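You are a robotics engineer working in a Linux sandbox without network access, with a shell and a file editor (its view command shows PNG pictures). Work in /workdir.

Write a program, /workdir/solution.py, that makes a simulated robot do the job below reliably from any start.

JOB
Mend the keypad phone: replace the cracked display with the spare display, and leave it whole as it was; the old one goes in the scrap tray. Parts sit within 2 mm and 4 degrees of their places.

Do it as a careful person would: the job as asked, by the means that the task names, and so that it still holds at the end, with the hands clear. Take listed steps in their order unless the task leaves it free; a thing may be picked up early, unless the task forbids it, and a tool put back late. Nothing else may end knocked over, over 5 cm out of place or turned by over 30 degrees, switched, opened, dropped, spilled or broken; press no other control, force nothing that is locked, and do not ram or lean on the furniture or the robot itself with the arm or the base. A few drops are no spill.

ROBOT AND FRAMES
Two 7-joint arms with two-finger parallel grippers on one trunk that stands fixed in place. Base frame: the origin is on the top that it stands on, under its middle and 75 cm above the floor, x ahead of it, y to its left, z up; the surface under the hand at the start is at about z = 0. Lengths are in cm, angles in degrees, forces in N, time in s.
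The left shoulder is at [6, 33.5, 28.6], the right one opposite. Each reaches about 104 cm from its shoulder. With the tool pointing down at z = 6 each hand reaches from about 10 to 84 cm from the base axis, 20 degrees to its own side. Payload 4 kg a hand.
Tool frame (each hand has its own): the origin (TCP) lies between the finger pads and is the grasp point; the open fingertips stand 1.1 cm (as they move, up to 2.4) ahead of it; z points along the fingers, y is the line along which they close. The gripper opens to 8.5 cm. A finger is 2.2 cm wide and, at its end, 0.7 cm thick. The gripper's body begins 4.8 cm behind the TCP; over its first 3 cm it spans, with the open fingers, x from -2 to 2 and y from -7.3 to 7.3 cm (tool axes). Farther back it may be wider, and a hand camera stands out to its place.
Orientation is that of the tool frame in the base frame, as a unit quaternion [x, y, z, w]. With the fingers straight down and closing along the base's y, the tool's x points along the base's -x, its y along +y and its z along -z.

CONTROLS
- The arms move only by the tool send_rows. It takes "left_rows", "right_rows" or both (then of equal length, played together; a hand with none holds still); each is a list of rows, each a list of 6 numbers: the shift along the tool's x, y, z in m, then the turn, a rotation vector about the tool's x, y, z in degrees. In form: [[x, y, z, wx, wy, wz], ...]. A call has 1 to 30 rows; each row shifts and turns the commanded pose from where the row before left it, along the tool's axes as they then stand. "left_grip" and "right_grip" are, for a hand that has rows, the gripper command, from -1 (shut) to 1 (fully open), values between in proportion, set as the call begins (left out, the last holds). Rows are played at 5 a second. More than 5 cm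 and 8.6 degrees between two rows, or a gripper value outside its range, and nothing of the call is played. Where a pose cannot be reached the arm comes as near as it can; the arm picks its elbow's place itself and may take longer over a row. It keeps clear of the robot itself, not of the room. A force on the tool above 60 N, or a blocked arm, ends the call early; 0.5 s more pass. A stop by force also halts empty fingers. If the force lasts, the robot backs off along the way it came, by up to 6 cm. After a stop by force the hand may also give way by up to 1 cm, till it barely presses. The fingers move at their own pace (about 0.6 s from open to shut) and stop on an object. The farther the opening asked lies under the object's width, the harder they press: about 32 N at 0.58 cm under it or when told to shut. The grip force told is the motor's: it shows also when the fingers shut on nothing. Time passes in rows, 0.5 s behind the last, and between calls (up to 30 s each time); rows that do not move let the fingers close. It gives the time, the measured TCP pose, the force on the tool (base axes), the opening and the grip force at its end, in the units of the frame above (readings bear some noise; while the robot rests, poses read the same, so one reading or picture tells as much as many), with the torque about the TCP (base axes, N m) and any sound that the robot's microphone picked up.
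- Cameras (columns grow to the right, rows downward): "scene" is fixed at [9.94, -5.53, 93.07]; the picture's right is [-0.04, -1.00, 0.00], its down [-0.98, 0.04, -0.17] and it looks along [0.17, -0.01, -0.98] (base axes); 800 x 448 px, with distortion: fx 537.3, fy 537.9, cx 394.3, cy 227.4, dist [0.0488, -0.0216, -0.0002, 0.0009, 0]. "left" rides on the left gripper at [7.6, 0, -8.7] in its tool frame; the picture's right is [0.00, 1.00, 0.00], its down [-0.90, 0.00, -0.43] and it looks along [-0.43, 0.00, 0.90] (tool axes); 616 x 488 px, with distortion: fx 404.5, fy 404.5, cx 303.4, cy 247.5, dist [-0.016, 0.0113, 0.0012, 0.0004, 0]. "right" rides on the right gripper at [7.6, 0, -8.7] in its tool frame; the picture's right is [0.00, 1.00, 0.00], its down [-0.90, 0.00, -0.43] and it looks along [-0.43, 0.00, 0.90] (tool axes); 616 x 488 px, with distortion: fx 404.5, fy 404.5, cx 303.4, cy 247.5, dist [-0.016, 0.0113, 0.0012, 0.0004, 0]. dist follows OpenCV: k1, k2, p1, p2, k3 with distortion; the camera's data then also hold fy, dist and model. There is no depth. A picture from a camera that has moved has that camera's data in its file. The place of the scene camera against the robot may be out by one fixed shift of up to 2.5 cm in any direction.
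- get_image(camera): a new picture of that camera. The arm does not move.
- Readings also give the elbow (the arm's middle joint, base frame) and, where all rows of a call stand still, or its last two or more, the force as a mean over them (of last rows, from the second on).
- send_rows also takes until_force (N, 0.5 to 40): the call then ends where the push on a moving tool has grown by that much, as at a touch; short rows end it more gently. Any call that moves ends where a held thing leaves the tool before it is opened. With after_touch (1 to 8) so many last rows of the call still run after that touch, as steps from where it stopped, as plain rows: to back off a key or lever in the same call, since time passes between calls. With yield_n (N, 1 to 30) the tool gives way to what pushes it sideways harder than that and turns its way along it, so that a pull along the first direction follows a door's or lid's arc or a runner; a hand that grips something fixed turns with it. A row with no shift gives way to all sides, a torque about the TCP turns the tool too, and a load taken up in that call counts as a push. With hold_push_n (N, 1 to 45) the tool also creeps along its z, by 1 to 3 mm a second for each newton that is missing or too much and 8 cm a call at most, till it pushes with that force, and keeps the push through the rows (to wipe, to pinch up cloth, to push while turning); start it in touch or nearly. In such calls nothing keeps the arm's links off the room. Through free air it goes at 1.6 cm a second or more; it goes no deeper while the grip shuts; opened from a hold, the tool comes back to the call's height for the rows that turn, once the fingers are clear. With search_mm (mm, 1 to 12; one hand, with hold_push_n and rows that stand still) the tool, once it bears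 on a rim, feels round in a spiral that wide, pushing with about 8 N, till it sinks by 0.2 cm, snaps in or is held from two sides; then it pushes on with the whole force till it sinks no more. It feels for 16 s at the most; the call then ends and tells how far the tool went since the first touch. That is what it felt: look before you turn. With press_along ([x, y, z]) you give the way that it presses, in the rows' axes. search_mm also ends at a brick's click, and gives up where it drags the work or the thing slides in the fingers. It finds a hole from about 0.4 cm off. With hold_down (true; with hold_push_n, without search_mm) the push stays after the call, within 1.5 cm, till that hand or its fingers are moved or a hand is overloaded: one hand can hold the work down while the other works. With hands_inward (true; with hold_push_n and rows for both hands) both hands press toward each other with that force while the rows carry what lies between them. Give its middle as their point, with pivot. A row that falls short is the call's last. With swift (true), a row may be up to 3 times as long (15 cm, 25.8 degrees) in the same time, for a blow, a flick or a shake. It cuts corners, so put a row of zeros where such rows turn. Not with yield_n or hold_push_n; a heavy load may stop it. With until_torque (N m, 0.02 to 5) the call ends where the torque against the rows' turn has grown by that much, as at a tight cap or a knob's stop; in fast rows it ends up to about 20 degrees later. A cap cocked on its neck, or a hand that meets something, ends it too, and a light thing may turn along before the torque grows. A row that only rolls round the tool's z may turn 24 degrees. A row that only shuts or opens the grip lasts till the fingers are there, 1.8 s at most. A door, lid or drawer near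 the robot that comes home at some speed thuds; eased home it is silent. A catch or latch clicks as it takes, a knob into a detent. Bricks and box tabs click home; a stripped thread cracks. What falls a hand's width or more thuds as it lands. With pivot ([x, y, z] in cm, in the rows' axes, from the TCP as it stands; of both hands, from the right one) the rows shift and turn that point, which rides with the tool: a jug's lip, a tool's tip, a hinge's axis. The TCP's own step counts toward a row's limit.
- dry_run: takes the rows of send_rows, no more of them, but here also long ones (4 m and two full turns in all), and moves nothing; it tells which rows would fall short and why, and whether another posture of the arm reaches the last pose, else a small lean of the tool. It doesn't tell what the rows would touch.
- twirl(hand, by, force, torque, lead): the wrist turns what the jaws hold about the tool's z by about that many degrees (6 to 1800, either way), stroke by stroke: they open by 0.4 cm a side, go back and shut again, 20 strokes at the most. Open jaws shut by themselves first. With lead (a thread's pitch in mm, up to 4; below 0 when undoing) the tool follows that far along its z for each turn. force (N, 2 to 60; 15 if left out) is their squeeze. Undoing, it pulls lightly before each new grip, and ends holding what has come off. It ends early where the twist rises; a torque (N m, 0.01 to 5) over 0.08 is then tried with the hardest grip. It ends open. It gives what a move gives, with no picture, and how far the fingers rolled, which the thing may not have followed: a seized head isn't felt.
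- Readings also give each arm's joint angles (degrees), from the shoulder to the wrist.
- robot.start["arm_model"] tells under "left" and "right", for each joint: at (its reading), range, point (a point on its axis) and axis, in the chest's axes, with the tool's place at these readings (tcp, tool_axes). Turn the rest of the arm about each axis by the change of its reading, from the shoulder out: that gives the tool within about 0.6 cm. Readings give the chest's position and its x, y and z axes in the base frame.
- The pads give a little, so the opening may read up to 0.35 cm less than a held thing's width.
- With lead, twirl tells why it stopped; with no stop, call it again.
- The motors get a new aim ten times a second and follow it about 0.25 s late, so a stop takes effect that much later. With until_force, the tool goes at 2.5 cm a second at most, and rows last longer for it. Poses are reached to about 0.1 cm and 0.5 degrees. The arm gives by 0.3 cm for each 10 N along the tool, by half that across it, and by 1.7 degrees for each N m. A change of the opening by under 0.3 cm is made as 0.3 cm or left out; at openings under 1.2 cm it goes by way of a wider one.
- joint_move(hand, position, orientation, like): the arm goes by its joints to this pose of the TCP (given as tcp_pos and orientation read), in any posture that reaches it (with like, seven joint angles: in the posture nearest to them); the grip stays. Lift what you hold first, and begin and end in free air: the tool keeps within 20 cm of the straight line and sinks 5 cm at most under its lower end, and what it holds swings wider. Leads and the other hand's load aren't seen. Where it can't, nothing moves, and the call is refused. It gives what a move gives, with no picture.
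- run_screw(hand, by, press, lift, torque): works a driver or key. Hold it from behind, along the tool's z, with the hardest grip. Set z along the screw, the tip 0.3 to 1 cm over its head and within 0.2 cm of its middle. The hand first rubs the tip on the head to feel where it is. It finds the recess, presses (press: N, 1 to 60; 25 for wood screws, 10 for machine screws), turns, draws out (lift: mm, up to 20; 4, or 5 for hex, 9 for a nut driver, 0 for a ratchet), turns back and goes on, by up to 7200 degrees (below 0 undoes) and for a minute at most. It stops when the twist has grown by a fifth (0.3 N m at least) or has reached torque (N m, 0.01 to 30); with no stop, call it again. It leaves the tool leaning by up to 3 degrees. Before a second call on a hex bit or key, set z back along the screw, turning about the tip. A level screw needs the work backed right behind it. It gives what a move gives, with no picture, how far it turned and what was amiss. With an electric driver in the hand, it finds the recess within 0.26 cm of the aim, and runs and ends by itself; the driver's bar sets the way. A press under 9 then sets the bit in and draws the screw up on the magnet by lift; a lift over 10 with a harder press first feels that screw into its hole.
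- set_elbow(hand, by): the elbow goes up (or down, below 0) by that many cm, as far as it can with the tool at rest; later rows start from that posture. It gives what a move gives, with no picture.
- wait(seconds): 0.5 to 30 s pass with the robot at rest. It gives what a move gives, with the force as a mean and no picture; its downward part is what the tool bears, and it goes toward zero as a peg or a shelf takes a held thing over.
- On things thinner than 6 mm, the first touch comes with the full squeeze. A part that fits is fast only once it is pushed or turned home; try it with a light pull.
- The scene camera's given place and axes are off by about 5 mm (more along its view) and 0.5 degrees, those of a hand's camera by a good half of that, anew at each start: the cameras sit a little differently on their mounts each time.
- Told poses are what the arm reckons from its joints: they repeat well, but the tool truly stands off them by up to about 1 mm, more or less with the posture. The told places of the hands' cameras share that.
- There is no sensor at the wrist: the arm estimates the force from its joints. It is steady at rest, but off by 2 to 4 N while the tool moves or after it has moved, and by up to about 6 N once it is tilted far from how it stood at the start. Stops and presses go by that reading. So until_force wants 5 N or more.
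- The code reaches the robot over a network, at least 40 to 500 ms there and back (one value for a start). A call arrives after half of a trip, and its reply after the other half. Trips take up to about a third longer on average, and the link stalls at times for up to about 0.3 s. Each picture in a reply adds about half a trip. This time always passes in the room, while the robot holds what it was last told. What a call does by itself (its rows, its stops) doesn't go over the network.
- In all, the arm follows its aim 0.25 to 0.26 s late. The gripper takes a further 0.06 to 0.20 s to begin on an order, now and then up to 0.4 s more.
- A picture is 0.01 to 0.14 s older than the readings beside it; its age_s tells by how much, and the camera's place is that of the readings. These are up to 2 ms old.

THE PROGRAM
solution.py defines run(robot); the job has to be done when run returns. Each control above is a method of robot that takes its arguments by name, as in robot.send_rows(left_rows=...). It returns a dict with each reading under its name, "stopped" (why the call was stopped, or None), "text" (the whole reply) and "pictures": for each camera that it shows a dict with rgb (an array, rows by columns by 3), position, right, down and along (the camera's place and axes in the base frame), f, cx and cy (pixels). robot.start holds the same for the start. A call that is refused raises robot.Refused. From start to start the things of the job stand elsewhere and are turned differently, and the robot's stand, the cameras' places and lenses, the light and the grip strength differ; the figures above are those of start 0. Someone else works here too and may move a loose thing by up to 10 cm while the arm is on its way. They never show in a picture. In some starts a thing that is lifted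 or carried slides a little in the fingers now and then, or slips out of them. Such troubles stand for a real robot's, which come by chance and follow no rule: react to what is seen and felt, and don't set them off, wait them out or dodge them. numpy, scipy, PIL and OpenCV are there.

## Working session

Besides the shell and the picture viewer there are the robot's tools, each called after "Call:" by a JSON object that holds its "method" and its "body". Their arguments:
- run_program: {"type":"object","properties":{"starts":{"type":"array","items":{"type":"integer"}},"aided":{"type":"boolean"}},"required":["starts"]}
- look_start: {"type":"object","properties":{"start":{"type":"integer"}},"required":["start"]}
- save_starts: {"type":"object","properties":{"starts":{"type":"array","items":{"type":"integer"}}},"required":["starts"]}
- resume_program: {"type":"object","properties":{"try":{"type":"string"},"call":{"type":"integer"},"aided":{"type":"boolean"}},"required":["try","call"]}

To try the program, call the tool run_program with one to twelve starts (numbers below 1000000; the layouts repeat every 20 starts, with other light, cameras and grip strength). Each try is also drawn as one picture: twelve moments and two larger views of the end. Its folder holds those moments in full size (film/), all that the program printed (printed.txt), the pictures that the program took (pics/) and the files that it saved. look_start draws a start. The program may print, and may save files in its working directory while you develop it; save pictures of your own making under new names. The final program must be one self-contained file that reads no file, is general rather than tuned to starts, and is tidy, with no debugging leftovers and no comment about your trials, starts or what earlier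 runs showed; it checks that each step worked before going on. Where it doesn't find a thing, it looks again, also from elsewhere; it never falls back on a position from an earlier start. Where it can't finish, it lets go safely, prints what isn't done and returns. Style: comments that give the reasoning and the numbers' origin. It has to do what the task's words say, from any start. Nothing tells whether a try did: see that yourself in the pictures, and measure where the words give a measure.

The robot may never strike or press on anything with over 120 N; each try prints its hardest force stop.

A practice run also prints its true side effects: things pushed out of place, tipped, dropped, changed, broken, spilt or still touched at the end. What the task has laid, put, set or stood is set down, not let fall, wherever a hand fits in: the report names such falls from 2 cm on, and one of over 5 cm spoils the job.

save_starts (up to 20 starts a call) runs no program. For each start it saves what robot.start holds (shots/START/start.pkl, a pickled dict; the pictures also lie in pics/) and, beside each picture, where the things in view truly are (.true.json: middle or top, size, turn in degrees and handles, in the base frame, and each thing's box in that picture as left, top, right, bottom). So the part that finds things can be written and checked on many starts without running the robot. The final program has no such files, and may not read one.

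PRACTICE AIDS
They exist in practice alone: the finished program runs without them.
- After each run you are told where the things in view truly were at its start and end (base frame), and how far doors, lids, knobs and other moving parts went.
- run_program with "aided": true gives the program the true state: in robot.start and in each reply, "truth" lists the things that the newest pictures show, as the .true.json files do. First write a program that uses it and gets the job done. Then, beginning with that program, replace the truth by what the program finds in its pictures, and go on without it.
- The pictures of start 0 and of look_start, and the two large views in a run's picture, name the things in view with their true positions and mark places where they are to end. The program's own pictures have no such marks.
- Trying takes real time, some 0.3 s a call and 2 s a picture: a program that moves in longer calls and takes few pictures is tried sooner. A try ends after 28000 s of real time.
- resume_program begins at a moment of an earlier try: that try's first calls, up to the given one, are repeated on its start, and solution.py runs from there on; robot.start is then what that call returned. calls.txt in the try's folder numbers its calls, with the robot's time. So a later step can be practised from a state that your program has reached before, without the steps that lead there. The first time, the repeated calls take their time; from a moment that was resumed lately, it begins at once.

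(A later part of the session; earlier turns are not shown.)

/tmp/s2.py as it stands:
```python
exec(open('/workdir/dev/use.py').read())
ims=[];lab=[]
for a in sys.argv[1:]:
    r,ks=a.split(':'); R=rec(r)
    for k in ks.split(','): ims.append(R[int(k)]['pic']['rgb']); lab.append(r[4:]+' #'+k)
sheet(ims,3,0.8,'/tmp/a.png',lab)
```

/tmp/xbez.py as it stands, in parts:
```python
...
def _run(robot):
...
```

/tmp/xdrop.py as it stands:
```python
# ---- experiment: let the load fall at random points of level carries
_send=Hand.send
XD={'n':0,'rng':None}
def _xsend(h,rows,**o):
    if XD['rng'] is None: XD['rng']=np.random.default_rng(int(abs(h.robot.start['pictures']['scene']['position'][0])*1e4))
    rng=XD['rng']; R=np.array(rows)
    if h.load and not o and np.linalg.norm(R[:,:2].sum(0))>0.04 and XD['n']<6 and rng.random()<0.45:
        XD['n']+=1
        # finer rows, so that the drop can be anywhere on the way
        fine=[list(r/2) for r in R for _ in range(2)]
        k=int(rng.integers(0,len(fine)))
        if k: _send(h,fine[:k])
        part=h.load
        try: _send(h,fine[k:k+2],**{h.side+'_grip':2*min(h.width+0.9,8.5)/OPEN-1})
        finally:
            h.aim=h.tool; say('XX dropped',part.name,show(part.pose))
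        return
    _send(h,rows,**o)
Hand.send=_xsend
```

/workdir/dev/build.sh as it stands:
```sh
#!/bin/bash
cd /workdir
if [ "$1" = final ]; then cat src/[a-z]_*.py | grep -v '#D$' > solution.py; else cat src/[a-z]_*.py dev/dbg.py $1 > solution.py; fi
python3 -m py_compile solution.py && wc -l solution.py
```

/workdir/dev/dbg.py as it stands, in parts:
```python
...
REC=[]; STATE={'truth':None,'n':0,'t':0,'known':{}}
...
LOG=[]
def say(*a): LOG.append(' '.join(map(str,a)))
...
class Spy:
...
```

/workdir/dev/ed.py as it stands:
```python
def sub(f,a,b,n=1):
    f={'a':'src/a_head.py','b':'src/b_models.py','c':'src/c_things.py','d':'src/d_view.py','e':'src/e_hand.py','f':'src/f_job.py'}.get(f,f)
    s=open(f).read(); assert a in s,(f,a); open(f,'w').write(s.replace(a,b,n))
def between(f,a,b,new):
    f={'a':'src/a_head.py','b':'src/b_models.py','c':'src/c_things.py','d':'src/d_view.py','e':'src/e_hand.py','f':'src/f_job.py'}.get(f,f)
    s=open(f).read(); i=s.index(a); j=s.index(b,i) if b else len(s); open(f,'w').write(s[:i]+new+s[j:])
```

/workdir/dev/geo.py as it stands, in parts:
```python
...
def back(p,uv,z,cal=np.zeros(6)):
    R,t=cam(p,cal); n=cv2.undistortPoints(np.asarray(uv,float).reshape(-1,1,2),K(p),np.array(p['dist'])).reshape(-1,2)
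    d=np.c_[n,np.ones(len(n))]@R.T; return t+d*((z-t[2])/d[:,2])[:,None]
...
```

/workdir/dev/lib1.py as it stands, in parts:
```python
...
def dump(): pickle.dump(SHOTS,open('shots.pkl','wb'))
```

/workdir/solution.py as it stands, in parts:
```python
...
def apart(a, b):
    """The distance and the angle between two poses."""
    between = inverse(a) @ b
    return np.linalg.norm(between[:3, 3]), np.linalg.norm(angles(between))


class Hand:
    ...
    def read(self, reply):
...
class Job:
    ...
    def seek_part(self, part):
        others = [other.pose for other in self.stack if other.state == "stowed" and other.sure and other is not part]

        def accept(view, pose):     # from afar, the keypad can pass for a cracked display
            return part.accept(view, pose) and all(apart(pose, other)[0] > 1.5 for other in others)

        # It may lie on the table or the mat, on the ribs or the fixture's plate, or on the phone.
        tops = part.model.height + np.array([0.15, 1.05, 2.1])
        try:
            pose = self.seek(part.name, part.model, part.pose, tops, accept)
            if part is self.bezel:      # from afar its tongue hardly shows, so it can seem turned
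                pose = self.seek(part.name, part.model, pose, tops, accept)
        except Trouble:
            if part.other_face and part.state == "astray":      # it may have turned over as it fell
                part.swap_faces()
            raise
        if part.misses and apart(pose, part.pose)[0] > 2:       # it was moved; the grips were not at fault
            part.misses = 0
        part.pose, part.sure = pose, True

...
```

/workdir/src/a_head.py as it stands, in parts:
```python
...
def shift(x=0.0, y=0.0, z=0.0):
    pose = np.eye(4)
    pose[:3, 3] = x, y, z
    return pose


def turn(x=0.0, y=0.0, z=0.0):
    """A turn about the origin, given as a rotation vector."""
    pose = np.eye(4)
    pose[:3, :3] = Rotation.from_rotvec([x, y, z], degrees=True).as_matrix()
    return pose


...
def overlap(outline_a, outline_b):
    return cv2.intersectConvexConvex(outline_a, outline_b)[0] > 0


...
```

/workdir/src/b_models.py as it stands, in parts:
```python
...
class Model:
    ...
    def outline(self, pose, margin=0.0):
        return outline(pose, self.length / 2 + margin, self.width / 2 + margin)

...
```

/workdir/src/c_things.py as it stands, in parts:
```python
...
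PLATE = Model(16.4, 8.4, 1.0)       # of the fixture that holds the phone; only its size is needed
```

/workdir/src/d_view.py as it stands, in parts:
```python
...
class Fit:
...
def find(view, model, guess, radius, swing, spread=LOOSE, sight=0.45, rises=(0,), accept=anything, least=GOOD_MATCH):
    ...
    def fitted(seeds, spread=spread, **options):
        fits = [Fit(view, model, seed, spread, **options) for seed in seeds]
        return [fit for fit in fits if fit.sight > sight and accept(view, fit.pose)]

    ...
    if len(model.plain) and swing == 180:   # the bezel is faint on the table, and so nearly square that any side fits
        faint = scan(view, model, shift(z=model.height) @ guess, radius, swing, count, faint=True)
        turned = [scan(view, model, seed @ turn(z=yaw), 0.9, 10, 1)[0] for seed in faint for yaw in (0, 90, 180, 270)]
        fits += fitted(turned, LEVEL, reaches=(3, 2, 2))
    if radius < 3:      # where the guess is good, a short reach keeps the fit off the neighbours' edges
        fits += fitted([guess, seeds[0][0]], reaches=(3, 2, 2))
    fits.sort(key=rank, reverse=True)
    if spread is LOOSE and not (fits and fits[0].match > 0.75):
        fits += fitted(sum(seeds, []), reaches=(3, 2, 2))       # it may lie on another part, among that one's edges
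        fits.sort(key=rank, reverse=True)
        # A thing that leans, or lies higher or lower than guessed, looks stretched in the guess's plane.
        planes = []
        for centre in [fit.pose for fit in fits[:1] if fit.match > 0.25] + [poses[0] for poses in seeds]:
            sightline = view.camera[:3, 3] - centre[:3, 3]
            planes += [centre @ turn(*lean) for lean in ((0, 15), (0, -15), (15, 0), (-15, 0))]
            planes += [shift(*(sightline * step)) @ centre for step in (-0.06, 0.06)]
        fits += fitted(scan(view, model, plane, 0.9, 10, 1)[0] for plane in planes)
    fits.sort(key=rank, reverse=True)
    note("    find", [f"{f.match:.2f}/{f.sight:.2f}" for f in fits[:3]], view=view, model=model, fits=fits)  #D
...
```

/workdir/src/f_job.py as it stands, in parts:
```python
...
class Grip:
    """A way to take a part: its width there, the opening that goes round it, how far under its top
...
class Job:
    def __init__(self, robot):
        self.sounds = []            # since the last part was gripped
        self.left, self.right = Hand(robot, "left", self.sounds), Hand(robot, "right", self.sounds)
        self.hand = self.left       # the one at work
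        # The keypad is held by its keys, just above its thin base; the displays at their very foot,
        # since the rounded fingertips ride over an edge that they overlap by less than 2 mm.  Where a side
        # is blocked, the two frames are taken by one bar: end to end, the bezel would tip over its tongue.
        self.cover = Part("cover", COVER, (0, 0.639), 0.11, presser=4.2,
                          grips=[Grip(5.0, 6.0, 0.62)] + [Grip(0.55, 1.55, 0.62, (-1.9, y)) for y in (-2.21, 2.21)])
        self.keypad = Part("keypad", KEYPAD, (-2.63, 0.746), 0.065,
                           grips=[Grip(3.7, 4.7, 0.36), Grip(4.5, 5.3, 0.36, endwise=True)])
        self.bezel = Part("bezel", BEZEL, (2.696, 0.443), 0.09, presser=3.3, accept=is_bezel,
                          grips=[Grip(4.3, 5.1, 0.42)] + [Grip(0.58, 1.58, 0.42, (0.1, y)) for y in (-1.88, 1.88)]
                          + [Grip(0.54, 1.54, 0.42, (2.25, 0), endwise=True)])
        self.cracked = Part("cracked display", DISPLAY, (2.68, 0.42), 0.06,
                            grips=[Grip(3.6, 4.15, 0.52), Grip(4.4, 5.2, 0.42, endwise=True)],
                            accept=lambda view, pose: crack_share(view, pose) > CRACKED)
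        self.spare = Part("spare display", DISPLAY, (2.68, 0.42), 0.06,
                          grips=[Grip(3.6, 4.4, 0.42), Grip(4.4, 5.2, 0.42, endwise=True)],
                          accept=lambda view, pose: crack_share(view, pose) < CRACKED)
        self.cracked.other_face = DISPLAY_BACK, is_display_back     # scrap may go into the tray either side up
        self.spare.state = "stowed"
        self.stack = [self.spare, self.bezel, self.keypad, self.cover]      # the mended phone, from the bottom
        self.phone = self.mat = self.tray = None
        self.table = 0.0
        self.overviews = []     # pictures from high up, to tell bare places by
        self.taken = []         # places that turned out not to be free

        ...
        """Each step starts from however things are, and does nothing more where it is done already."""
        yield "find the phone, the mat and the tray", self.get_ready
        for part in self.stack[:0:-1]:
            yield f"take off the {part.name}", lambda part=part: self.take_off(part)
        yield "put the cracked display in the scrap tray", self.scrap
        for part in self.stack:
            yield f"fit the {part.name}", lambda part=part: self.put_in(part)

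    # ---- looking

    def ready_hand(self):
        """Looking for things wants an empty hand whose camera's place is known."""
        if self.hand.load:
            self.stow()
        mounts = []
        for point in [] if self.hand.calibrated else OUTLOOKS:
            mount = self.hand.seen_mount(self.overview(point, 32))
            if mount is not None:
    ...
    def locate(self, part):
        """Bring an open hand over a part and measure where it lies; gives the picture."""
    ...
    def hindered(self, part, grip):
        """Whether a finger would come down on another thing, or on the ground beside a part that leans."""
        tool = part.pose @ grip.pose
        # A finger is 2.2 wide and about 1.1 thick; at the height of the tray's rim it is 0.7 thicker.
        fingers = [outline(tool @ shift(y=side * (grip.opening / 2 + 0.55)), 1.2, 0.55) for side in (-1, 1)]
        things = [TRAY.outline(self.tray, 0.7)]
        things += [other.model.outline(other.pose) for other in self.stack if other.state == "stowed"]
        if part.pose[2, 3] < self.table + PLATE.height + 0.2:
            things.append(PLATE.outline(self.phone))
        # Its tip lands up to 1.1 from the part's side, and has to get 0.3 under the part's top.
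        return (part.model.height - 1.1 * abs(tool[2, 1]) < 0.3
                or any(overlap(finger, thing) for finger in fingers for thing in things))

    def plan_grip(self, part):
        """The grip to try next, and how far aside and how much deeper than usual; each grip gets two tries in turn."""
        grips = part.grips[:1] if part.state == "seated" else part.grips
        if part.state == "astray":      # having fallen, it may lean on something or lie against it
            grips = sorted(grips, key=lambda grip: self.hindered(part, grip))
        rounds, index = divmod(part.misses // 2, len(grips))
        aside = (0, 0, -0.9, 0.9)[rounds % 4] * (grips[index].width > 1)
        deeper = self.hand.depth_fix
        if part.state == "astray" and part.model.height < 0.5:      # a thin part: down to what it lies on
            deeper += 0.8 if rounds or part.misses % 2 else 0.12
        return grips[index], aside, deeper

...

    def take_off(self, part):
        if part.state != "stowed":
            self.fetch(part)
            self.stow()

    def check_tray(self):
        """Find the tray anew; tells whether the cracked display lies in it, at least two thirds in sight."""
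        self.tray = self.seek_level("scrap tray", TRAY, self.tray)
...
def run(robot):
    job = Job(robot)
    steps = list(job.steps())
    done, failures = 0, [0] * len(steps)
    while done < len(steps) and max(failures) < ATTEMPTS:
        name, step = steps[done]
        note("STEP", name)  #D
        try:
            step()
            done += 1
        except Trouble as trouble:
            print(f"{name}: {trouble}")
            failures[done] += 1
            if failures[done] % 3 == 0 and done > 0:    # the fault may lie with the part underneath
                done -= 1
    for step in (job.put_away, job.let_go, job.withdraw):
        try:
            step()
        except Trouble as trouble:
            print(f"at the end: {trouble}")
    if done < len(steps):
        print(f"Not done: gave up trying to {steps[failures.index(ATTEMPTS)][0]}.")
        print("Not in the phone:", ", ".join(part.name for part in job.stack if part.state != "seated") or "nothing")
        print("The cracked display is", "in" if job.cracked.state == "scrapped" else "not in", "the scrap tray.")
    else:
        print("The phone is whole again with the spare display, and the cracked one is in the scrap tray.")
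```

```bash
cd /workdir && kill -- -$(cat /tmp/bash_jobs.1000/3029c70ea2cc/pid); cat > /tmp/e.py <<'E'
exec(open('dev/ed.py').read())
sub('d','''        fits += fitted(sum(seeds, []), reaches=(3, 2, 2))       # it may lie on another part, among that one's edges
        fits.sort(key=rank, reverse=True)
''','')
sub('f','''        others = [other.pose for other in self.stack if other.state == "stowed" and other.sure and other is not part]

        def accept(view, pose):     # from afar, the keypad can pass for a cracked display
            return part.accept(view, pose) and all(apart(pose, other)[0] > 1.5 for other in others)
''','''        # From afar, the keypad can pass for a cracked display and the bezel for its back.
        others = [other.pose for other in self.stack if part is self.cracked and other.state == "stowed" and other.sure]

        def accept(view, pose):
            return part.accept(view, pose) and all(apart(pose, other)[0] > 1.5 for other in others)
''')
E
python3 /tmp/e.py; dev/build.sh final; diff dev/final_051.py solution.py; awk 'length>120' solution.py; sed -n '/^def is_bare/,$p' src/d_view.py; grep -n -B1 -A12 "def is_display_back" src/d_view.py
```

```text
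1282 solution.py
780c780,781
<         # since the rounded fingertips ride over an edge that they overlap by less than 2 mm.
---
>         # since the rounded fingertips ride over an edge that they overlap by less than 2 mm.  Where a side
>         # is blocked, the two frames are taken by one bar: end to end, the bezel would tip over its tongue.
785,786c786,788
<         self.bezel = Part("bezel", BEZEL, (2.696, 0.443), 0.09, presser=3.3,
<                           grips=[Grip(4.3, 5.1, 0.42), Grip(5.05, 5.85, 0.42, endwise=True)], accept=is_bezel)
---
>         self.bezel = Part("bezel", BEZEL, (2.696, 0.443), 0.09, presser=3.3, accept=is_bezel,
>                           grips=[Grip(4.3, 5.1, 0.42)] + [Grip(0.58, 1.58, 0.42, (0.1, y)) for y in (-1.88, 1.88)]
>                           + [Grip(0.54, 1.54, 0.42, (2.25, 0), endwise=True)])
871c873,874
<         others = [other.pose for other in self.stack if other.state == "stowed" and other.sure and other is not part]
---
>         # From afar, the keypad can pass for a cracked display and the bezel for its back.
>         others = [other.pose for other in self.stack if part is self.cracked and other.state == "stowed" and other.sure]
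873c876
<         def accept(view, pose):     # from afar, the keypad can pass for a cracked display
---
>         def accept(view, pose):
1074c1077
<         grounds += [self.mat @ shift(-6.6, y) for y in (5, 1)]      # the flat, clear of the spare's stand
---
>         grounds += [self.mat @ shift(-6.6, y) for y in (5, 1.6)]    # the flat, clear of the spare's stand
1205c1208,1209
<             if apart(slid, np.eye(4))[1] > 7 or abs(slid[0, 3]) > 0.25 * part.model.length or abs(slid[2, 3]) > 0.25:
---
>             if (hand.grip is not part.grip or apart(slid, np.eye(4))[1] > 7
>                     or abs(slid[0, 3]) > 0.25 * part.model.length or abs(slid[2, 3]) > 0.25):
def is_bare(view, pose, half_x, half_y):
    """Whether a rectangle is in sight and of one even colour; soft shadows don't count."""
    rgb, seen = view.plan(pose, half_x, half_y, 0.1)
    rgb = np.log(cv2.GaussianBlur(rgb, (0, 0), 1.5).clip(0) + 0.1)
    return seen.all() and np.linalg.norm(np.gradient(rgb, axis=(0, 1)), axis=0).max() < 0.04


def is_display_back(view, pose):
    """A display's back is plain, and about as bright as the table, which no screen is."""
    return is_bare(view, pose, 1.8, 1.4) and view.plan(pose, 1.8, 1.4, 0.1)[0].mean() > 0.8


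276-
277:def is_display_back(view, pose):
278-    """A display's back is plain, and about as bright as the table, which no screen is."""
279-    return is_bare(view, pose, 1.8, 1.4) and view.plan(pose, 1.8, 1.4, 0.1)[0].mean() > 0.8
280-
281-
```

```bash
cd /workdir && cat >> /tmp/xdrop.py <<'E'
def print(*a,**k):
    say('>>',*a,f'[#{len(REC)-1} c{STATE["n"]}]')
    if str(a[0]).startswith(('The phone','Not done')): builtins.print(*a,'drops',XD['n'],**k)
E
cp /tmp/xdrop.py dev/xdrop.py; dev/build.sh dev/xdrop.py
```

```text
1374 solution.py
```

Call:
{"method": "run_program", "body": {"starts": [10,11,12,13,14,15,16,17,18,19], "aided": true}}

```text
start 10: the program ran to its end; ended at 394 s after 316 calls; force stops 0; side effects: none; picture: runs/056_start10/film.png
truly, at the start (base frame, cm): spare display middle [19.6, 14.8, 1.3], turned -121.0 degrees; keypad middle [26.2, -5.0, 2.3], turned -90.0 degrees; display bezel middle [31.3, -5.0, 2.2], turned -90.0 degrees; phone cover middle [28.8, -5.0, 2.2], turned -90.0 degrees; cracked display middle [31.5, -5.0, 2.2], turned -90.0 degrees; scrap top [34.1, -21.2, 0.4], turned -109.0 degrees; leaflet middle [57.2, -12.4, 13.3], turned -94.0 degrees; scrap tray middle [34.1, -21.2, 1.1], turned -109.0 degrees; parts mat middle [26.6, 15.8, 0.6], turned -121.0 degrees; keypad phone middle [28.8, -5.0, 1.5], turned -90.0 degrees; shield can middle [44.5, 47.2, 1.2], turned -90.0 degrees
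truly, at the end (base frame, cm): spare display middle [31.5, -5.0, 2.2], turned -90.0 degrees; keypad middle [26.2, -5.0, 2.3], turned -90.0 degrees; display bezel middle [31.2, -5.0, 2.2], turned -90.0 degrees; phone cover middle [28.8, -5.0, 2.2], turned -90.0 degrees; cracked display middle [33.4, -18.7, 0.6], turned -117.0 degrees; scrap top [34.1, -21.2, 0.4], turned -109.0 degrees; parts mat middle [26.6, 15.7, 0.6], turned -121.0 degrees; keypad phone middle [28.8, -5.0, 1.5], turned -90.0 degrees; leaflet middle [57.2, -12.4, 13.3], turned -94.0 degrees; scrap tray middle [34.1, -21.2, 1.1], turned -109.0 degrees
The phone is whole again with the spare display, and the cracked one is in the scrap tray. drops 6

start 11: the program ran to its end; ended at 449 s after 261 calls; force stops 0; side effects: none; picture: runs/056_start11/film.png
truly, at the start (base frame, cm): spare display middle [17.6, 5.0, 1.3], turned -103.0 degrees; keypad middle [21.2, -10.0, 2.3], turned -90.0 degrees; display bezel middle [26.3, -10.0, 2.2], turned -90.0 degrees; phone cover middle [23.8, -10.0, 2.2], turned -90.0 degrees; cracked display middle [26.5, -10.0, 2.2], turned -90.0 degrees; scrap top [27.2, -23.9, 0.4], turned -115.0 degrees; leaflet middle [51.9, -1.1, 13.3], turned -91.0 degrees; scrap tray middle [27.2, -23.9, 1.1], turned -115.0 degrees; parts mat middle [23.9, 8.2, 0.6], turned -103.0 degrees
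truly, at the end (base frame, cm): spare display middle [26.5, -10.0, 2.2], turned -90.0 degrees; keypad middle [21.2, -10.0, 2.3], turned -90.0 degrees; display bezel middle [26.2, -10.0, 2.2], turned -90.0 degrees; phone cover middle [23.8, -10.0, 2.2], turned -90.0 degrees; cracked display middle [27.3, -24.0, 0.6], turned -125.0 degrees; scrap top [27.2, -23.9, 0.4], turned -115.0 degrees; parts mat middle [23.9, 8.3, 0.6], turned -103.0 degrees; leaflet middle [51.9, -1.1, 13.3], turned -91.0 degrees; keypad phone middle [23.8, -10.0, 1.5], turned -90.0 degrees; shield can middle [39.5, 42.2, 1.2], turned -90.0 degrees; scrap tray middle [27.2, -23.9, 1.1], turned -115.0 degrees
The phone is whole again with the spare display, and the cracked one is in the scrap tray. drops 3

start 12: the program ran to its end; ended at 401 s after 303 calls; force stops 0; side effects: none; picture: runs/056_start12/film.png
truly, at the start (base frame, cm): spare display middle [24.3, 8.2, 1.3], turned -78.0 degrees; keypad middle [26.2, -5.0, 2.3], turned -90.0 degrees; display bezel middle [31.3, -5.0, 2.2], turned -90.0 degrees; phone cover middle [28.8, -5.0, 2.2], turned -90.0 degrees; cracked display middle [31.5, -5.0, 2.2], turned -90.0 degrees; scrap top [24.2, -19.3, 0.4], turned -115.0 degrees; leaflet middle [56.2, -7.3, 13.3], turned -87.0 degrees; parts mat middle [28.7, 13.8, 0.6], turned -78.0 degrees; keypad phone middle [28.8, -5.0, 1.5], turned -90.0 degrees; scrap tray middle [24.2, -19.3, 1.1], turned -115.0 degrees; shield can middle [44.5, 47.2, 1.2], turned -90.0 degrees
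truly, at the end (base frame, cm): spare display middle [31.5, -5.0, 2.2], turned -90.0 degrees; keypad middle [26.3, -5.1, 2.3], turned -90.0 degrees; display bezel middle [31.3, -5.0, 2.2], turned -90.0 degrees; phone cover middle [28.8, -5.0, 2.2], turned -90.0 degrees; cracked display middle [24.3, -19.4, 0.6], turned -125.0 degrees; scrap top [24.2, -19.3, 0.4], turned -115.0 degrees; parts mat middle [28.7, 13.7, 0.6], turned -78.0 degrees; keypad phone middle [28.8, -5.0, 1.5], turned -90.0 degrees; leaflet middle [56.2, -7.3, 13.3], turned -87.0 degrees; scrap tray middle [24.2, -19.3, 1.1], turned -115.0 degrees
The phone is whole again with the spare display, and the cracked one is in the scrap tray. drops 6

start 13: the program ran to its end; ended at 167 s after 106 calls; force stops 0; side effects: none; picture: runs/056_start13/film.png
truly, at the start (base frame, cm): spare display middle [15.1, 6.7, 1.3], turned -70.0 degrees; keypad middle [21.2, -5.0, 2.3], turned -90.0 degrees; display bezel middle [26.3, -5.0, 2.2], turned -90.0 degrees; phone cover middle [23.8, -5.0, 2.2], turned -90.0 degrees; cracked display middle [26.5, -5.0, 2.2], turned -90.0 degrees; scrap top [13.5, -17.5, 0.4], turned -80.0 degrees; leaflet middle [52.7, -0.7, 13.3], turned -92.0 degrees; keypad phone middle [23.8, -5.0, 1.5], turned -90.0 degrees; scrap tray middle [13.5, -17.5, 1.1], turned -80.0 degrees
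truly, at the end (base frame, cm): spare display middle [15.1, 6.6, 1.3], turned -71.0 degrees; keypad middle [21.2, -5.0, 2.4], turned -90.0 degrees; display bezel middle [26.2, -5.0, 2.2], turned -90.0 degrees; phone cover middle [23.8, 2.8, 0.6], turned -79.0 degrees; cracked display middle [26.5, -5.0, 2.2], turned -90.0 degrees; scrap top [13.5, -17.5, 0.4], turned -80.0 degrees; parts mat middle [18.8, 12.7, 0.6], turned -71.0 degrees; keypad phone middle [23.8, -5.0, 1.5], turned -90.0 degrees; leaflet middle [52.7, -0.7, 13.3], turned -92.0 degrees; scrap tray middle [13.5, -17.5, 1.1], turned -80.0 degrees
Not done: gave up trying to take off the cover. drops 1

start 14: the program ran to its end; ended at 465 s after 371 calls; force stops 0; side effects: none; picture: runs/056_start14/film.png
truly, at the start (base frame, cm): spare display middle [22.2, 7.4, 1.3], turned -97.0 degrees; keypad middle [26.2, -5.0, 2.3], turned -90.0 degrees; display bezel middle [31.3, -5.0, 2.2], turned -90.0 degrees; phone cover middle [28.8, -5.0, 2.2], turned -90.0 degrees; cracked display middle [31.5, -5.0, 2.2], turned -90.0 degrees; scrap top [21.9, -22.9, 0.4], turned -100.0 degrees; leaflet middle [56.2, -8.4, 13.3], turned -91.0 degrees; parts mat middle [28.2, 11.2, 0.6], turned -97.0 degrees; keypad phone middle [28.8, -5.0, 1.5], turned -90.0 degrees; scrap tray middle [21.9, -22.9, 1.1], turned -100.0 degrees
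truly, at the end (base frame, cm): spare display middle [31.5, -5.0, 2.2], turned -90.0 degrees; keypad middle [26.3, -5.0, 2.3], turned -90.0 degrees; display bezel middle [31.3, -5.0, 2.2], turned -90.0 degrees; phone cover middle [28.8, -5.0, 2.2], turned -90.0 degrees; cracked display middle [22.0, -22.8, 0.6], turned -127.0 degrees; scrap top [21.9, -23.0, 0.4], turned -100.0 degrees; parts mat middle [28.2, 11.2, 0.6], turned -97.0 degrees; keypad phone middle [28.8, -5.0, 1.5], turned -90.0 degrees; leaflet middle [56.2, -8.4, 13.3], turned -91.0 degrees; scrap tray middle [21.9, -23.0, 1.1], turned -100.0 degrees
The phone is whole again with the spare display, and the cracked one is in the scrap tray. drops 6

start 15: the program ran to its end; ended at 268 s after 215 calls; force stops 0; side effects: none; picture: runs/056_start15/film.png
truly, at the start (base frame, cm): spare display middle [25.1, 12.0, 1.3], turned -95.0 degrees; keypad middle [26.2, -5.0, 2.3], turned -90.0 degrees; display bezel middle [31.3, -5.0, 2.2], turned -90.0 degrees; phone cover middle [28.8, -5.0, 2.2], turned -90.0 degrees; cracked display middle [31.5, -5.0, 2.2], turned -90.0 degrees; scrap top [35.6, -27.4, 0.4], turned -114.0 degrees; parts mat middle [31.0, 16.0, 0.6], turned -95.0 degrees; scrap tray middle [35.6, -27.4, 1.1], turned -114.0 degrees; keypad phone middle [28.8, -5.0, 1.5], turned -90.0 degrees; leaflet middle [57.2, -15.4, 13.3], turned -85.0 degrees; shield can middle [44.5, 47.2, 1.2], turned -90.0 degrees
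truly, at the end (base frame, cm): spare display middle [31.5, -5.0, 2.2], turned -90.0 degrees; keypad middle [26.2, -5.0, 2.3], turned -90.0 degrees; display bezel middle [31.3, -5.0, 2.2], turned -90.0 degrees; phone cover middle [28.8, -5.0, 2.2], turned -90.0 degrees; cracked display middle [35.0, -25.7, 0.6], turned -119.0 degrees; scrap top [35.6, -27.4, 0.4], turned -114.0 degrees; parts mat middle [31.0, 16.0, 0.6], turned -95.0 degrees; keypad phone middle [28.8, -5.0, 1.5], turned -90.0 degrees; leaflet middle [57.2, -15.4, 13.3], turned -85.0 degrees
The phone is whole again with the spare display, and the cracked one is in the scrap tray. drops 3

start 16: the program ran to its end; ended at 272 s after 209 calls; force stops 0; side effects: none; picture: runs/056_start16/film.png
truly, at the start (base frame, cm): spare display middle [28.6, 11.5, 1.3], turned -90.0 degrees; keypad middle [26.2, -5.0, 2.3], turned -90.0 degrees; display bezel middle [31.3, -5.0, 2.2], turned -90.0 degrees; phone cover middle [28.8, -5.0, 2.2], turned -90.0 degrees; cracked display middle [31.5, -5.0, 2.2], turned -90.0 degrees; scrap top [33.6, -24.5, 0.4], turned -101.0 degrees; leaflet middle [59.6, -14.0, 13.3], turned -93.0 degrees; scrap tray middle [33.6, -24.5, 1.1], turned -101.0 degrees; parts mat middle [34.1, 15.9, 0.6], turned -90.0 degrees; keypad phone middle [28.8, -5.0, 1.5], turned -90.0 degrees
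truly, at the end (base frame, cm): spare display middle [31.5, -5.0, 2.2], turned -90.0 degrees; keypad middle [26.3, -5.0, 2.3], turned -90.0 degrees; display bezel middle [31.3, -5.0, 2.2], turned -90.0 degrees; phone cover middle [28.8, -5.0, 2.2], turned -90.0 degrees; cracked display middle [33.5, -24.4, 0.6], turned -122.0 degrees; scrap top [33.6, -24.5, 0.4], turned -101.0 degrees; parts mat middle [34.1, 15.9, 0.6], turned -90.0 degrees; keypad phone middle [28.8, -5.0, 1.5], turned -90.0 degrees; leaflet middle [59.6, -14.0, 13.3], turned -93.0 degrees; scrap tray middle [33.6, -24.5, 1.1], turned -101.0 degrees
The phone is whole again with the spare display, and the cracked one is in the scrap tray. drops 1

start 17: the program ran to its end; ended at 416 s after 327 calls; force stops 0; side effects: none; picture: runs/056_start17/film.png
truly, at the start (base frame, cm): spare display middle [27.2, 11.0, 1.3], turned -106.0 degrees; keypad middle [26.2, -5.0, 2.3], turned -90.0 degrees; display bezel middle [31.3, -5.0, 2.2], turned -90.0 degrees; phone cover middle [28.8, -5.0, 2.2], turned -90.0 degrees; cracked display middle [31.5, -5.0, 2.2], turned -90.0 degrees; scrap top [23.2, -27.5, 0.4], turned -69.0 degrees; leaflet middle [58.1, -10.1, 13.3], turned -87.0 degrees; parts mat middle [33.7, 13.9, 0.6], turned -106.0 degrees; scrap tray middle [23.2, -27.5, 1.1], turned -69.0 degrees; keypad phone middle [28.8, -5.0, 1.5], turned -90.0 degrees
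truly, at the end (base frame, cm): spare display middle [31.5, -5.0, 2.2], turned -90.0 degrees; keypad middle [26.2, -5.0, 2.3], turned -90.0 degrees; display bezel middle [31.3, -5.0, 2.2], turned -90.0 degrees; phone cover middle [28.8, -5.0, 2.2], turned -90.0 degrees; cracked display middle [23.2, -27.6, 0.6], turned -127.0 degrees; scrap top [23.2, -27.5, 0.4], turned -69.0 degrees; parts mat middle [33.8, 13.9, 0.6], turned -106.0 degrees; keypad phone middle [28.8, -5.0, 1.5], turned -90.0 degrees; leaflet middle [58.1, -10.1, 13.3], turned -87.0 degrees
The phone is whole again with the spare display, and the cracked one is in the scrap tray. drops 6

start 18: the program ran to its end; ended at 1021 s after 487 calls; force stops 0; side effects: none; picture: runs/056_start18/film.png
truly, at the start (base frame, cm): spare display middle [21.6, 10.6, 1.3], turned -81.0 degrees; keypad middle [26.2, -5.0, 2.3], turned -90.0 degrees; display bezel middle [31.3, -5.0, 2.2], turned -90.0 degrees; phone cover middle [28.8, -5.0, 2.2], turned -90.0 degrees; cracked display middle [31.5, -5.0, 2.2], turned -90.0 degrees; scrap top [21.8, -25.4, 0.4], turned -72.0 degrees; leaflet middle [57.6, 0.2, 13.3], turned -85.0 degrees; scrap tray middle [21.8, -25.4, 1.1], turned -72.0 degrees; keypad phone middle [28.8, -5.0, 1.5], turned -90.0 degrees; parts mat middle [26.3, 15.9, 0.6], turned -81.0 degrees
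truly, at the end (base frame, cm): spare display middle [31.5, -5.0, 2.2], turned -90.0 degrees; keypad middle [30.6, -4.6, 2.7], turned -83.0 degrees; display bezel middle [28.5, -14.1, 0.2], turned -90.0 degrees; phone cover middle [28.6, 21.8, 1.4], turned -80.0 degrees; cracked display middle [21.8, -25.4, 0.6], turned -128.0 degrees; scrap top [21.7, -25.4, 0.4], turned -72.0 degrees; parts mat middle [26.3, 16.0, 0.6], turned -80.0 degrees; keypad phone middle [28.8, -5.0, 1.5], turned -90.0 degrees; leaflet middle [57.6, 0.2, 13.3], turned -85.0 degrees
Not done: gave up trying to fit the spare display. drops 4

start 19: the program ran to its end; ended at 377 s after 252 calls; force stops 0; side effects: none; picture: runs/056_start19/film.png
truly, at the start (base frame, cm): spare display middle [19.6, 8.9, 1.3], turned -123.0 degrees; keypad middle [26.2, -10.0, 2.3], turned -90.0 degrees; display bezel middle [31.3, -10.0, 2.2], turned -90.0 degrees; phone cover middle [28.8, -10.0, 2.2], turned -90.0 degrees; cracked display middle [31.5, -10.0, 2.2], turned -90.0 degrees; scrap top [32.0, -31.3, 0.4], turned -126.0 degrees; leaflet middle [56.4, -1.6, 13.3], turned -90.0 degrees; parts mat middle [26.6, 9.6, 0.6], turned -123.0 degrees; keypad phone middle [28.8, -10.0, 1.5], turned -90.0 degrees; scrap tray middle [32.0, -31.3, 1.1], turned -126.0 degrees
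truly, at the end (base frame, cm): spare display middle [31.5, -10.0, 2.2], turned -90.0 degrees; keypad middle [26.2, -10.0, 2.3], turned -90.0 degrees; display bezel middle [31.2, -10.0, 2.2], turned -90.0 degrees; phone cover middle [28.8, -10.0, 2.2], turned -90.0 degrees; cracked display middle [32.1, -31.5, 0.6], turned -124.0 degrees; scrap top [32.0, -31.3, 0.4], turned -126.0 degrees; parts mat middle [26.6, 9.6, 0.6], turned -123.0 degrees; keypad phone middle [28.8, -10.0, 1.5], turned -90.0 degrees; leaflet middle [56.4, -1.6, 13.3], turned -90.0 degrees; scrap tray middle [32.0, -31.3, 1.1], turned -126.0 degrees; shield can middle [44.5, 42.2, 1.2], turned -90.0 degrees
The phone is whole again with the spare display, and the cracked one is in the scrap tray. drops 4
```

```bash
cd /workdir && grep -E "XX|>>|at grip|gripped|located" runs/056_start13/log.txt | tail -42 | cut -c1-140 | head -24; echo; grep -E "XX|>>" runs/056_start18/log.txt | cut -c1-140
```

```text
  located cover [23.859 -5.     2.591  0.004 -0.121  0.011] TRUE [23.8, -5.0, 2.2] 0 t0
  at grip 0 0 0.0 [ 0.009 -0.03  -0.029 -0.     0.115  0.011] False [-0.7  0.6  0.5]
  gripped 4.99 41.3 [-0.9  0.   0.6]
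XX dropped cover [23.842  6.034  4.209 -0.107 -0.235 17.136]
>> take off the cover: the cover slipped out of the fingers [#10 c34]
  located cover [23.677  2.926  0.92   3.728  0.522 11.545] TRUE [23.6, 3.0, 0.6] 12 t3
  at grip 2 0 0.0 [-0.047 -0.023 -0.437  0.161  0.07  -0.052] True [-0.8 -0.8  1.6]
>> take off the cover: a finger landed on something beside the cover [#12 c43]
  located cover [23.711  2.942  0.938  3.673  0.592 11.396] TRUE [23.6, 3.0, 0.6] 12 t3
  at grip 0 0 0.0 [ 0.004  0.011 -0.615  0.103  0.114 -0.2  ] True [-0.4  0.1  3.6]
>> take off the cover: a finger landed on something beside the cover [#13 c48]
  located cover [23.731  2.923  0.918  3.652  0.531 11.434] TRUE [23.6, 3.0, 0.6] 12 t3
  at grip 1 0 0.0 [-0.03  -0.063 -0.888  0.215 -0.056  0.186] True [-1.  -0.4  1.6]
>> take off the cover: a finger landed on something beside the cover [#14 c55]
  located cover [23.75   2.973  0.936  3.792  0.534 11.41 ] TRUE [23.6, 3.0, 0.6] 12 t3
  at grip 2 0 0.0 [ 0.019  0.041 -0.414 -0.334 -0.113  0.148] True [-0.8 -1.2  1.9]
>> take off the cover: a finger landed on something beside the cover [#15 c61]
  located cover [23.705  2.942  0.928  3.693  0.633 11.519] TRUE [23.6, 3.0, 0.6] 12 t3
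  at grip 0 0 0.0 [-0.02   0.008 -0.636  0.458  0.227 -0.3  ] True [-1.   0.9  1.7]
>> take off the cover: a finger landed on something beside the cover [#16 c66]
  located cover [23.715  2.994  0.961  3.792  0.438 11.494] TRUE [23.6, 3.0, 0.6] 12 t3
  at grip 1 0 0.0 [ 0.001 -0.051 -0.863 -0.137  0.234  0.13 ] True [-0.3 -1.4  1.1]
>> take off the cover: a finger landed on something beside the cover [#17 c73]
  located cover [23.734  2.943  0.933  3.69   0.646 11.45 ] TRUE [23.6, 3.0, 0.6] 12 t3

XX dropped keypad [31.657 10.197  4.01   0.073  0.176  9.223]
>> take off the keypad: the keypad slipped out of the fingers [#16 c57]
XX dropped bezel [31.03  10.623  3.751  0.042 -0.274  6.624]
>> take off the bezel: the bezel slipped out of the fingers [#23 c89]
>> take off the bezel: the bezel slipped out of the fingers [#26 c103]
XX dropped cracked display [ 24.542 -18.423   3.631   0.425   0.124 -24.768]
>> put the cracked display in the scrap tray: the cracked display slipped out of the fingers [#36 c144]
>> fit the bezel: a finger landed on something beside the bezel [#51 c194]
>> fit the bezel: a finger landed on something beside the bezel [#52 c201]
>> fit the bezel: the bezel slipped out of the fingers [#54 c213]
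XX dropped bezel [29.269 -7.019  4.126 -2.419 -2.981  2.372]
>> fit the spare display: the bezel slipped out of the fingers [#58 c229]
>> fit the spare display: the spare display is nowhere to be seen [#75 c274]
>> fit the spare display: the spare display is nowhere to be seen [#85 c294]
>> fit the spare display: the spare display is nowhere to be seen [#97 c318]
>> fit the spare display: the spare display is nowhere to be seen [#107 c338]
>> fit the spare display: the spare display is nowhere to be seen [#117 c358]
>> fit the spare display: the spare display is nowhere to be seen [#129 c382]
>> fit the spare display: the spare display is nowhere to be seen [#139 c402]
>> fit the spare display: the spare display is nowhere to be seen [#149 c422]
>> fit the spare display: the spare display is nowhere to be seen [#161 c446]
>> fit the spare display: the spare display is nowhere to be seen [#171 c466]
>> fit the spare display: the spare display is nowhere to be seen [#181 c486]
>> Not done: gave up trying to fit the spare display. [#181 c487]
>> Not in the phone: bezel, keypad, cover [#181 c487]
>> The cracked display is in the scrap tray. [#181 c487]
```

```bash
cd /workdir && python3 /tmp/s2.py 056_start13:11,12 056_start18:51,54,57,58,59,64,65; awk '/#49 c/,/#66 c/' runs/056_start18/log.txt | grep -E "XX|>>|at grip|gripped|located|STEP|CHECK|TOUCH" | cut -c1-140
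```

```text
  TOUCH spare display 0.04 [0.235 0.234 0.247 0.246] True
  located spare display [31.452 -5.016  2.322  0.24   0.235 -0.064] TRUE [31.5, -5.0, 2.2] 0 t0
  CHECK spare display 0.011 [-0.01   0.003 -0.021 -0.008]
STEP fit the bezel [call 190 t 273.7]
  located bezel [31.127 15.607  1.385 -0.009 -0.369  8.951] TRUE [30.9, 15.6, 1.2] 9 t0
  at grip 0 0 0.0 [-0.05  -0.025 -0.222  0.22   0.132  0.232] False [-0.4  0.3  4.9]
>> fit the bezel: a finger landed on something beside the bezel [#51 c194]
STEP fit the bezel [call 194 t 280.2]
  located bezel [31.096 15.64   1.377  0.212 -0.108  8.834] TRUE [30.9, 15.6, 1.2] 9 t0
  at grip 1 0 0.0 [-0.01  -0.04  -0.573  0.141 -0.334  0.002] True [-0.9  0.   0.6]
>> fit the bezel: a finger landed on something beside the bezel [#52 c201]
STEP fit the bezel [call 201 t 287.9]
  located bezel [31.127 15.655  1.384  0.083 -0.21   8.832] TRUE [30.9, 15.6, 1.2] 9 t0
  at grip 2 0 0.0 [-0.011  0.051 -0.066  0.132 -0.22  -0.   ] False [ 0.7 -0.9  1.2]
  gripped 0.52 42.7 [ 0.1 -1.5  1.5]
>> fit the bezel: the bezel slipped out of the fingers [#54 c213]
STEP fit the spare display [call 213 t 301.0]
  located bezel [30.642 10.671  2.001 -7.798 -9.761  7.964] TRUE [30.4, 10.6, 1.8] 7 t13
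  at grip 0 0 0.12 [ 0.02   0.025  0.127 -0.217  0.22   0.154] False [-0.4 -1.8  1.1]
  gripped 4.28 26.6 [-0.4  0.4  0. ]
XX dropped bezel [29.269 -7.019  4.126 -2.419 -2.981  2.372]
>> fit the spare display: the bezel slipped out of the fingers [#58 c229]
STEP fit the spare display [call 229 t 327.8]
  located bezel [29.365 -4.579  3.462 -5.843 -7.441  3.576] TRUE [29.1, -4.6, 3.3] 3 t9
  at grip 0 0 0.12 [-0.043  0.017  0.176 -0.001 -0.142 -0.204] False [-0.2  0.4  1.3]
  gripped 4.28 26.8 [-0.2  0.4  1.3]
  located bezel [ 28.795 -14.083   0.376   0.14   -0.688   0.087] TRUE [28.5, -14.1, 0.2] 0 t0
```

View /tmp/a.png

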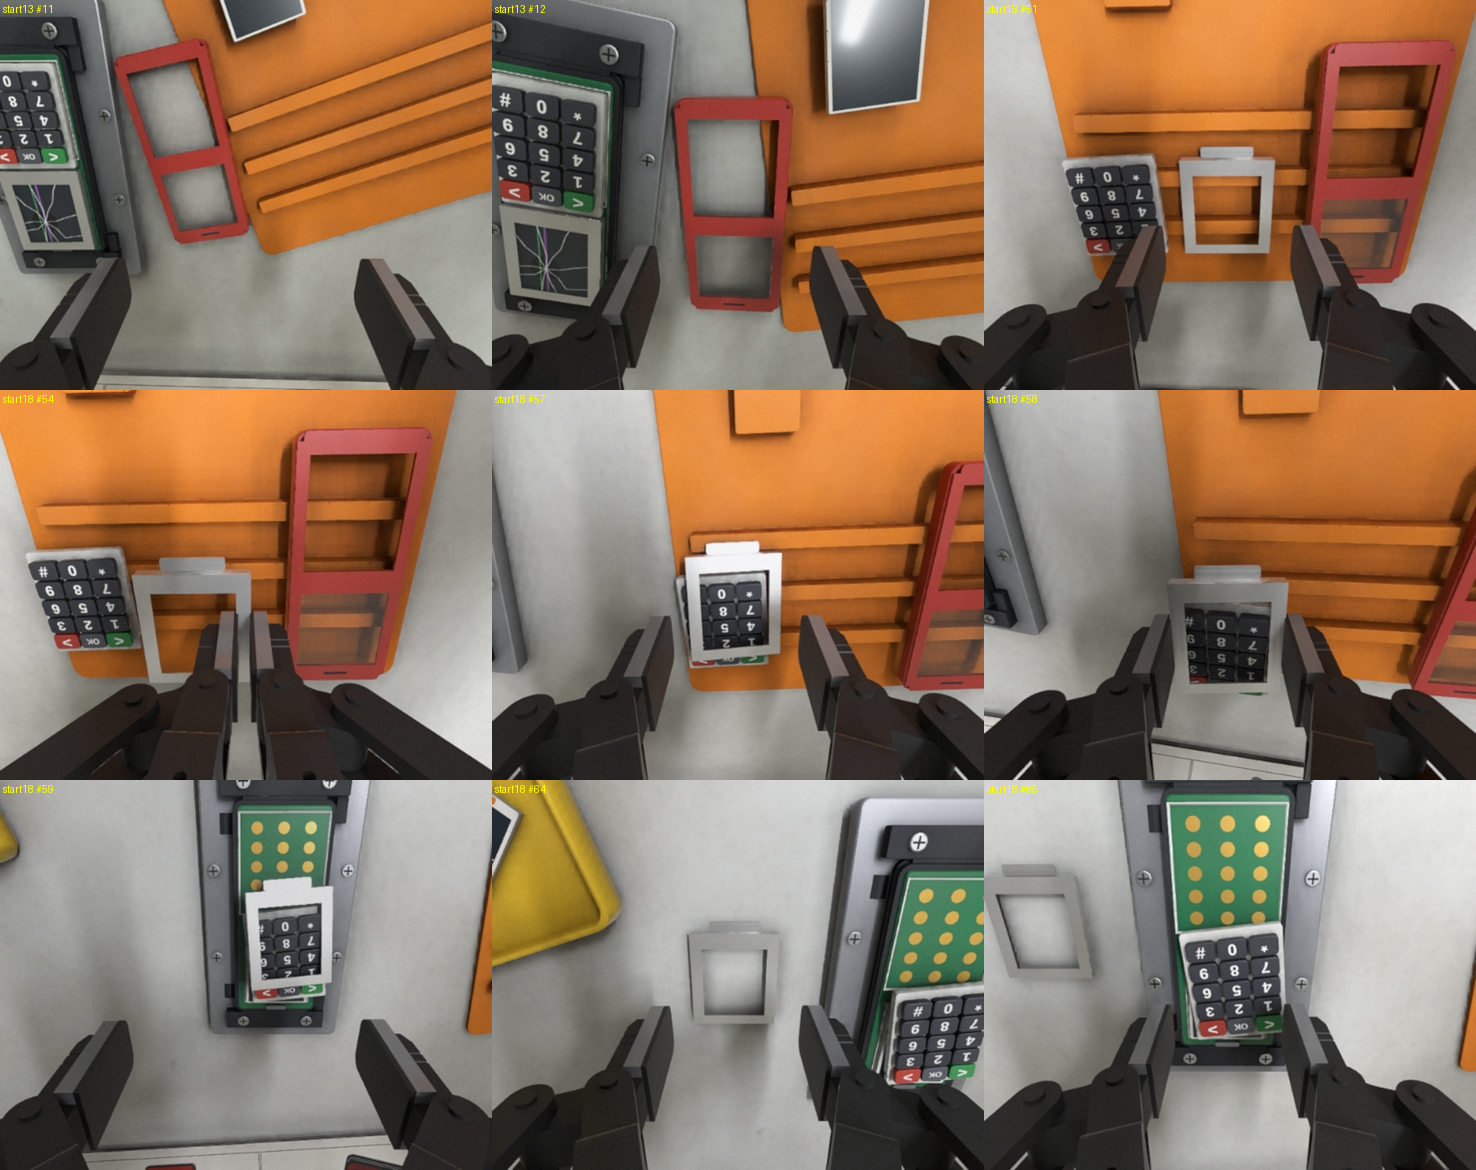

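```bash
cd /workdir && cat > /tmp/e.py <<'E'
exec(open('dev/ed.py').read())
sub('f','''grips=[Grip(5.0, 6.0, 0.62)] + [Grip(0.55, 1.55, 0.62, (-1.9, y)) for y in (-2.21, 2.21)])''',
'''grips=[Grip(5.0, 6.0, 0.62)] + [Grip(0.55, 1.55, 0.62, (-1.9, y)) for y in (-2.21, 2.21)]
                          + [Grip(0.85, 1.85, 0.62, (-5.37, 0), endwise=True)])''')
sub('f','''        if part.state == "astray" and part.model.height < 0.5:      # a thin part: down to what it lies on
            deeper += 0.8 if rounds or part.misses % 2 else 0.12
''','''        # A thin part is gripped down to what it fell on, unless that is another part, which would come along.
        if part.state == "astray" and part.model.height < 0.5:
            if any(overlap(outline(part.pose, 1, 1), other.model.outline(other.pose)) for other in self.waiting()):
                deeper -= 0 if part.misses % 2 else 0.1
            else:
                deeper += 0.8 if rounds or part.misses % 2 else 0.12
''')
sub('f','''        things += [other.model.outline(other.pose) for other in self.stack if other.state == "stowed"]
''','''        things += [other.model.outline(other.pose) for other in self.waiting()]
''')
sub('f','''[other.pose for other in self.stack if part is self.cracked and other.state == "stowed" and other.sure]''',
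'''[other.pose for other in self.waiting() if part is self.cracked]''')
sub('f','''    # ---- looking
''','''    def waiting(self):
        return [part for part in self.stack if part.state == "stowed"]

    # ---- looking
''')
sub('f','''    def take_off(self, part):
        if part.state != "stowed":
''','''    def take_off(self, part):
        if part.state == "stowed" and not part.sure:
            self.locate(part)
            if overlap(part.model.outline(part.pose), PLATE.outline(self.phone)):
                part.state = "astray"
        if part.state != "stowed":
''')
sub('f','''            if failures[done] % 3 == 0 and done > 0:    # the fault may lie with the part underneath
                done -= 1
''','''            if failures[done] % 3 == 0 and done > 0:    # the fault may lie with the part underneath,
                done -= 1
                for part in job.waiting():              # or with one that has got into the way
                    part.sure = False
''')
E
python3 /tmp/e.py; cat > dev/xres.py <<'E'
# ---- experiment: go on from the middle of a drop run; XS gives the state
def run(robot):
    try:
        robot.start['pictures']=dict(robot.start.get('pictures') or {},**robot.get_image(camera='left')['pictures'])
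        robot.start['pictures'].update(robot.get_image(camera='right')['pictures'])
        robot=Spy(robot); job=Job(robot)
        P=lambda x,y,z,a=0: shift(x,y,z)@turn(z=a)
        job.phone=P(*XS['phone'],1.95); job.mat=P(*XS['mat'][:2],.3,XS['mat'][2]); job.tray=P(*XS['tray'][:2],2.2,XS['tray'][2])
        for p in job.stack+[job.cracked]:
            p.pose,p.sure=job.phone@p.seat,True
            if p.name in XS:
                p.state,q=XS[p.name]; p.heights=np.zeros(4)
                if q: p.pose=P(*q)
                p.sure=p.state!='astray'
        job.ready_hand()
        steps=list(job.steps())
        class J:
            def __new__(c,r): return job
        first=XS['step']; job.steps=lambda:[(n,(f if i>=first-1 else lambda:None)) for i,(n,f) in enumerate(steps)][:XS.get('last',99)]
        globals()['Job']=J
        _run(robot)
    except Exception: traceback.print_exc(file=__import__('sys').stdout)
    open('log.txt','w').write('\n'.join(LOG)+'\n')
    for r in REC: r['free']=np.packbits(r['free'])
    pickle.dump(REC,open('rec.pkl','wb'))
E
(cat dev/xres.py; echo "XS={'phone':(23.8,-5),'mat':(18.7,12.7,20),'tray':(13.5,-17.5,10),'cover':('astray',(23.8,5,3,12)),'spare display':('stowed',(15.1,6.7,1.5,20)),'step':1,'last':2}") > /tmp/x13.py; dev/build.sh /tmp/x13.py; grep -n -E "#5[5-8] c" runs/056_start18/log.txt | cut -c1-80
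```

```text
1392 solution.py
303:    #55 c216 BEZEL ['0.97/1.00', '0.97/1.00', '0.70/1.00']
305:    #56 c218 BEZEL ['0.98/1.00', '0.98/1.00', '0.57/1.00']
307:    #57 c220 BEZEL ['0.98/1.00', '0.97/1.00', '0.97/1.00']
317:    #58 c226 BEZEL ['0.92/0.77', '0.73/0.77', '0.52/0.77']
320:>> fit the spare display: the bezel slipped out of the fingers [#58 c229]
```

Call:
{"method": "resume_program", "body": {"try": "056_start13", "call": 37}}

```text
start 13: the program ran to its end; ended at 118 s after 37 calls; force stops 0; side effects: none; picture: runs/057_start13/film.png
truly, at the start (base frame, cm): spare display middle [15.1, 6.7, 1.3], turned -70.0 degrees; keypad middle [21.2, -5.0, 2.3], turned -90.0 degrees; display bezel middle [26.3, -5.0, 2.2], turned -90.0 degrees; phone cover middle [23.8, -5.0, 2.2], turned -90.0 degrees; cracked display middle [26.5, -5.0, 2.2], turned -90.0 degrees; scrap top [13.5, -17.5, 0.4], turned -80.0 degrees; leaflet middle [52.7, -0.7, 13.3], turned -92.0 degrees; keypad phone middle [23.8, -5.0, 1.5], turned -90.0 degrees; scrap tray middle [13.5, -17.5, 1.1], turned -80.0 degrees
truly, at the end (base frame, cm): spare display middle [15.1, 6.9, 1.3], turned -70.0 degrees; keypad middle [21.2, -5.0, 2.4], turned -90.0 degrees; display bezel middle [26.2, -5.0, 2.2], turned -90.0 degrees; phone cover middle [27.7, -14.1, 0.4], turned -90.0 degrees; cracked display middle [26.5, -5.0, 2.2], turned -90.0 degrees; scrap top [13.5, -17.5, 0.4], turned -80.0 degrees; parts mat middle [18.7, 13.0, 0.6], turned -70.0 degrees; keypad phone middle [23.8, -5.0, 1.5], turned -90.0 degrees; leaflet middle [52.7, -0.7, 13.3], turned -92.0 degrees; scrap tray middle [13.5, -17.5, 1.1], turned -80.0 degrees
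take off the cover: a finger landed on something beside the cover
The phone is whole again with the spare display, and the cracked one is in the scrap tray.
```

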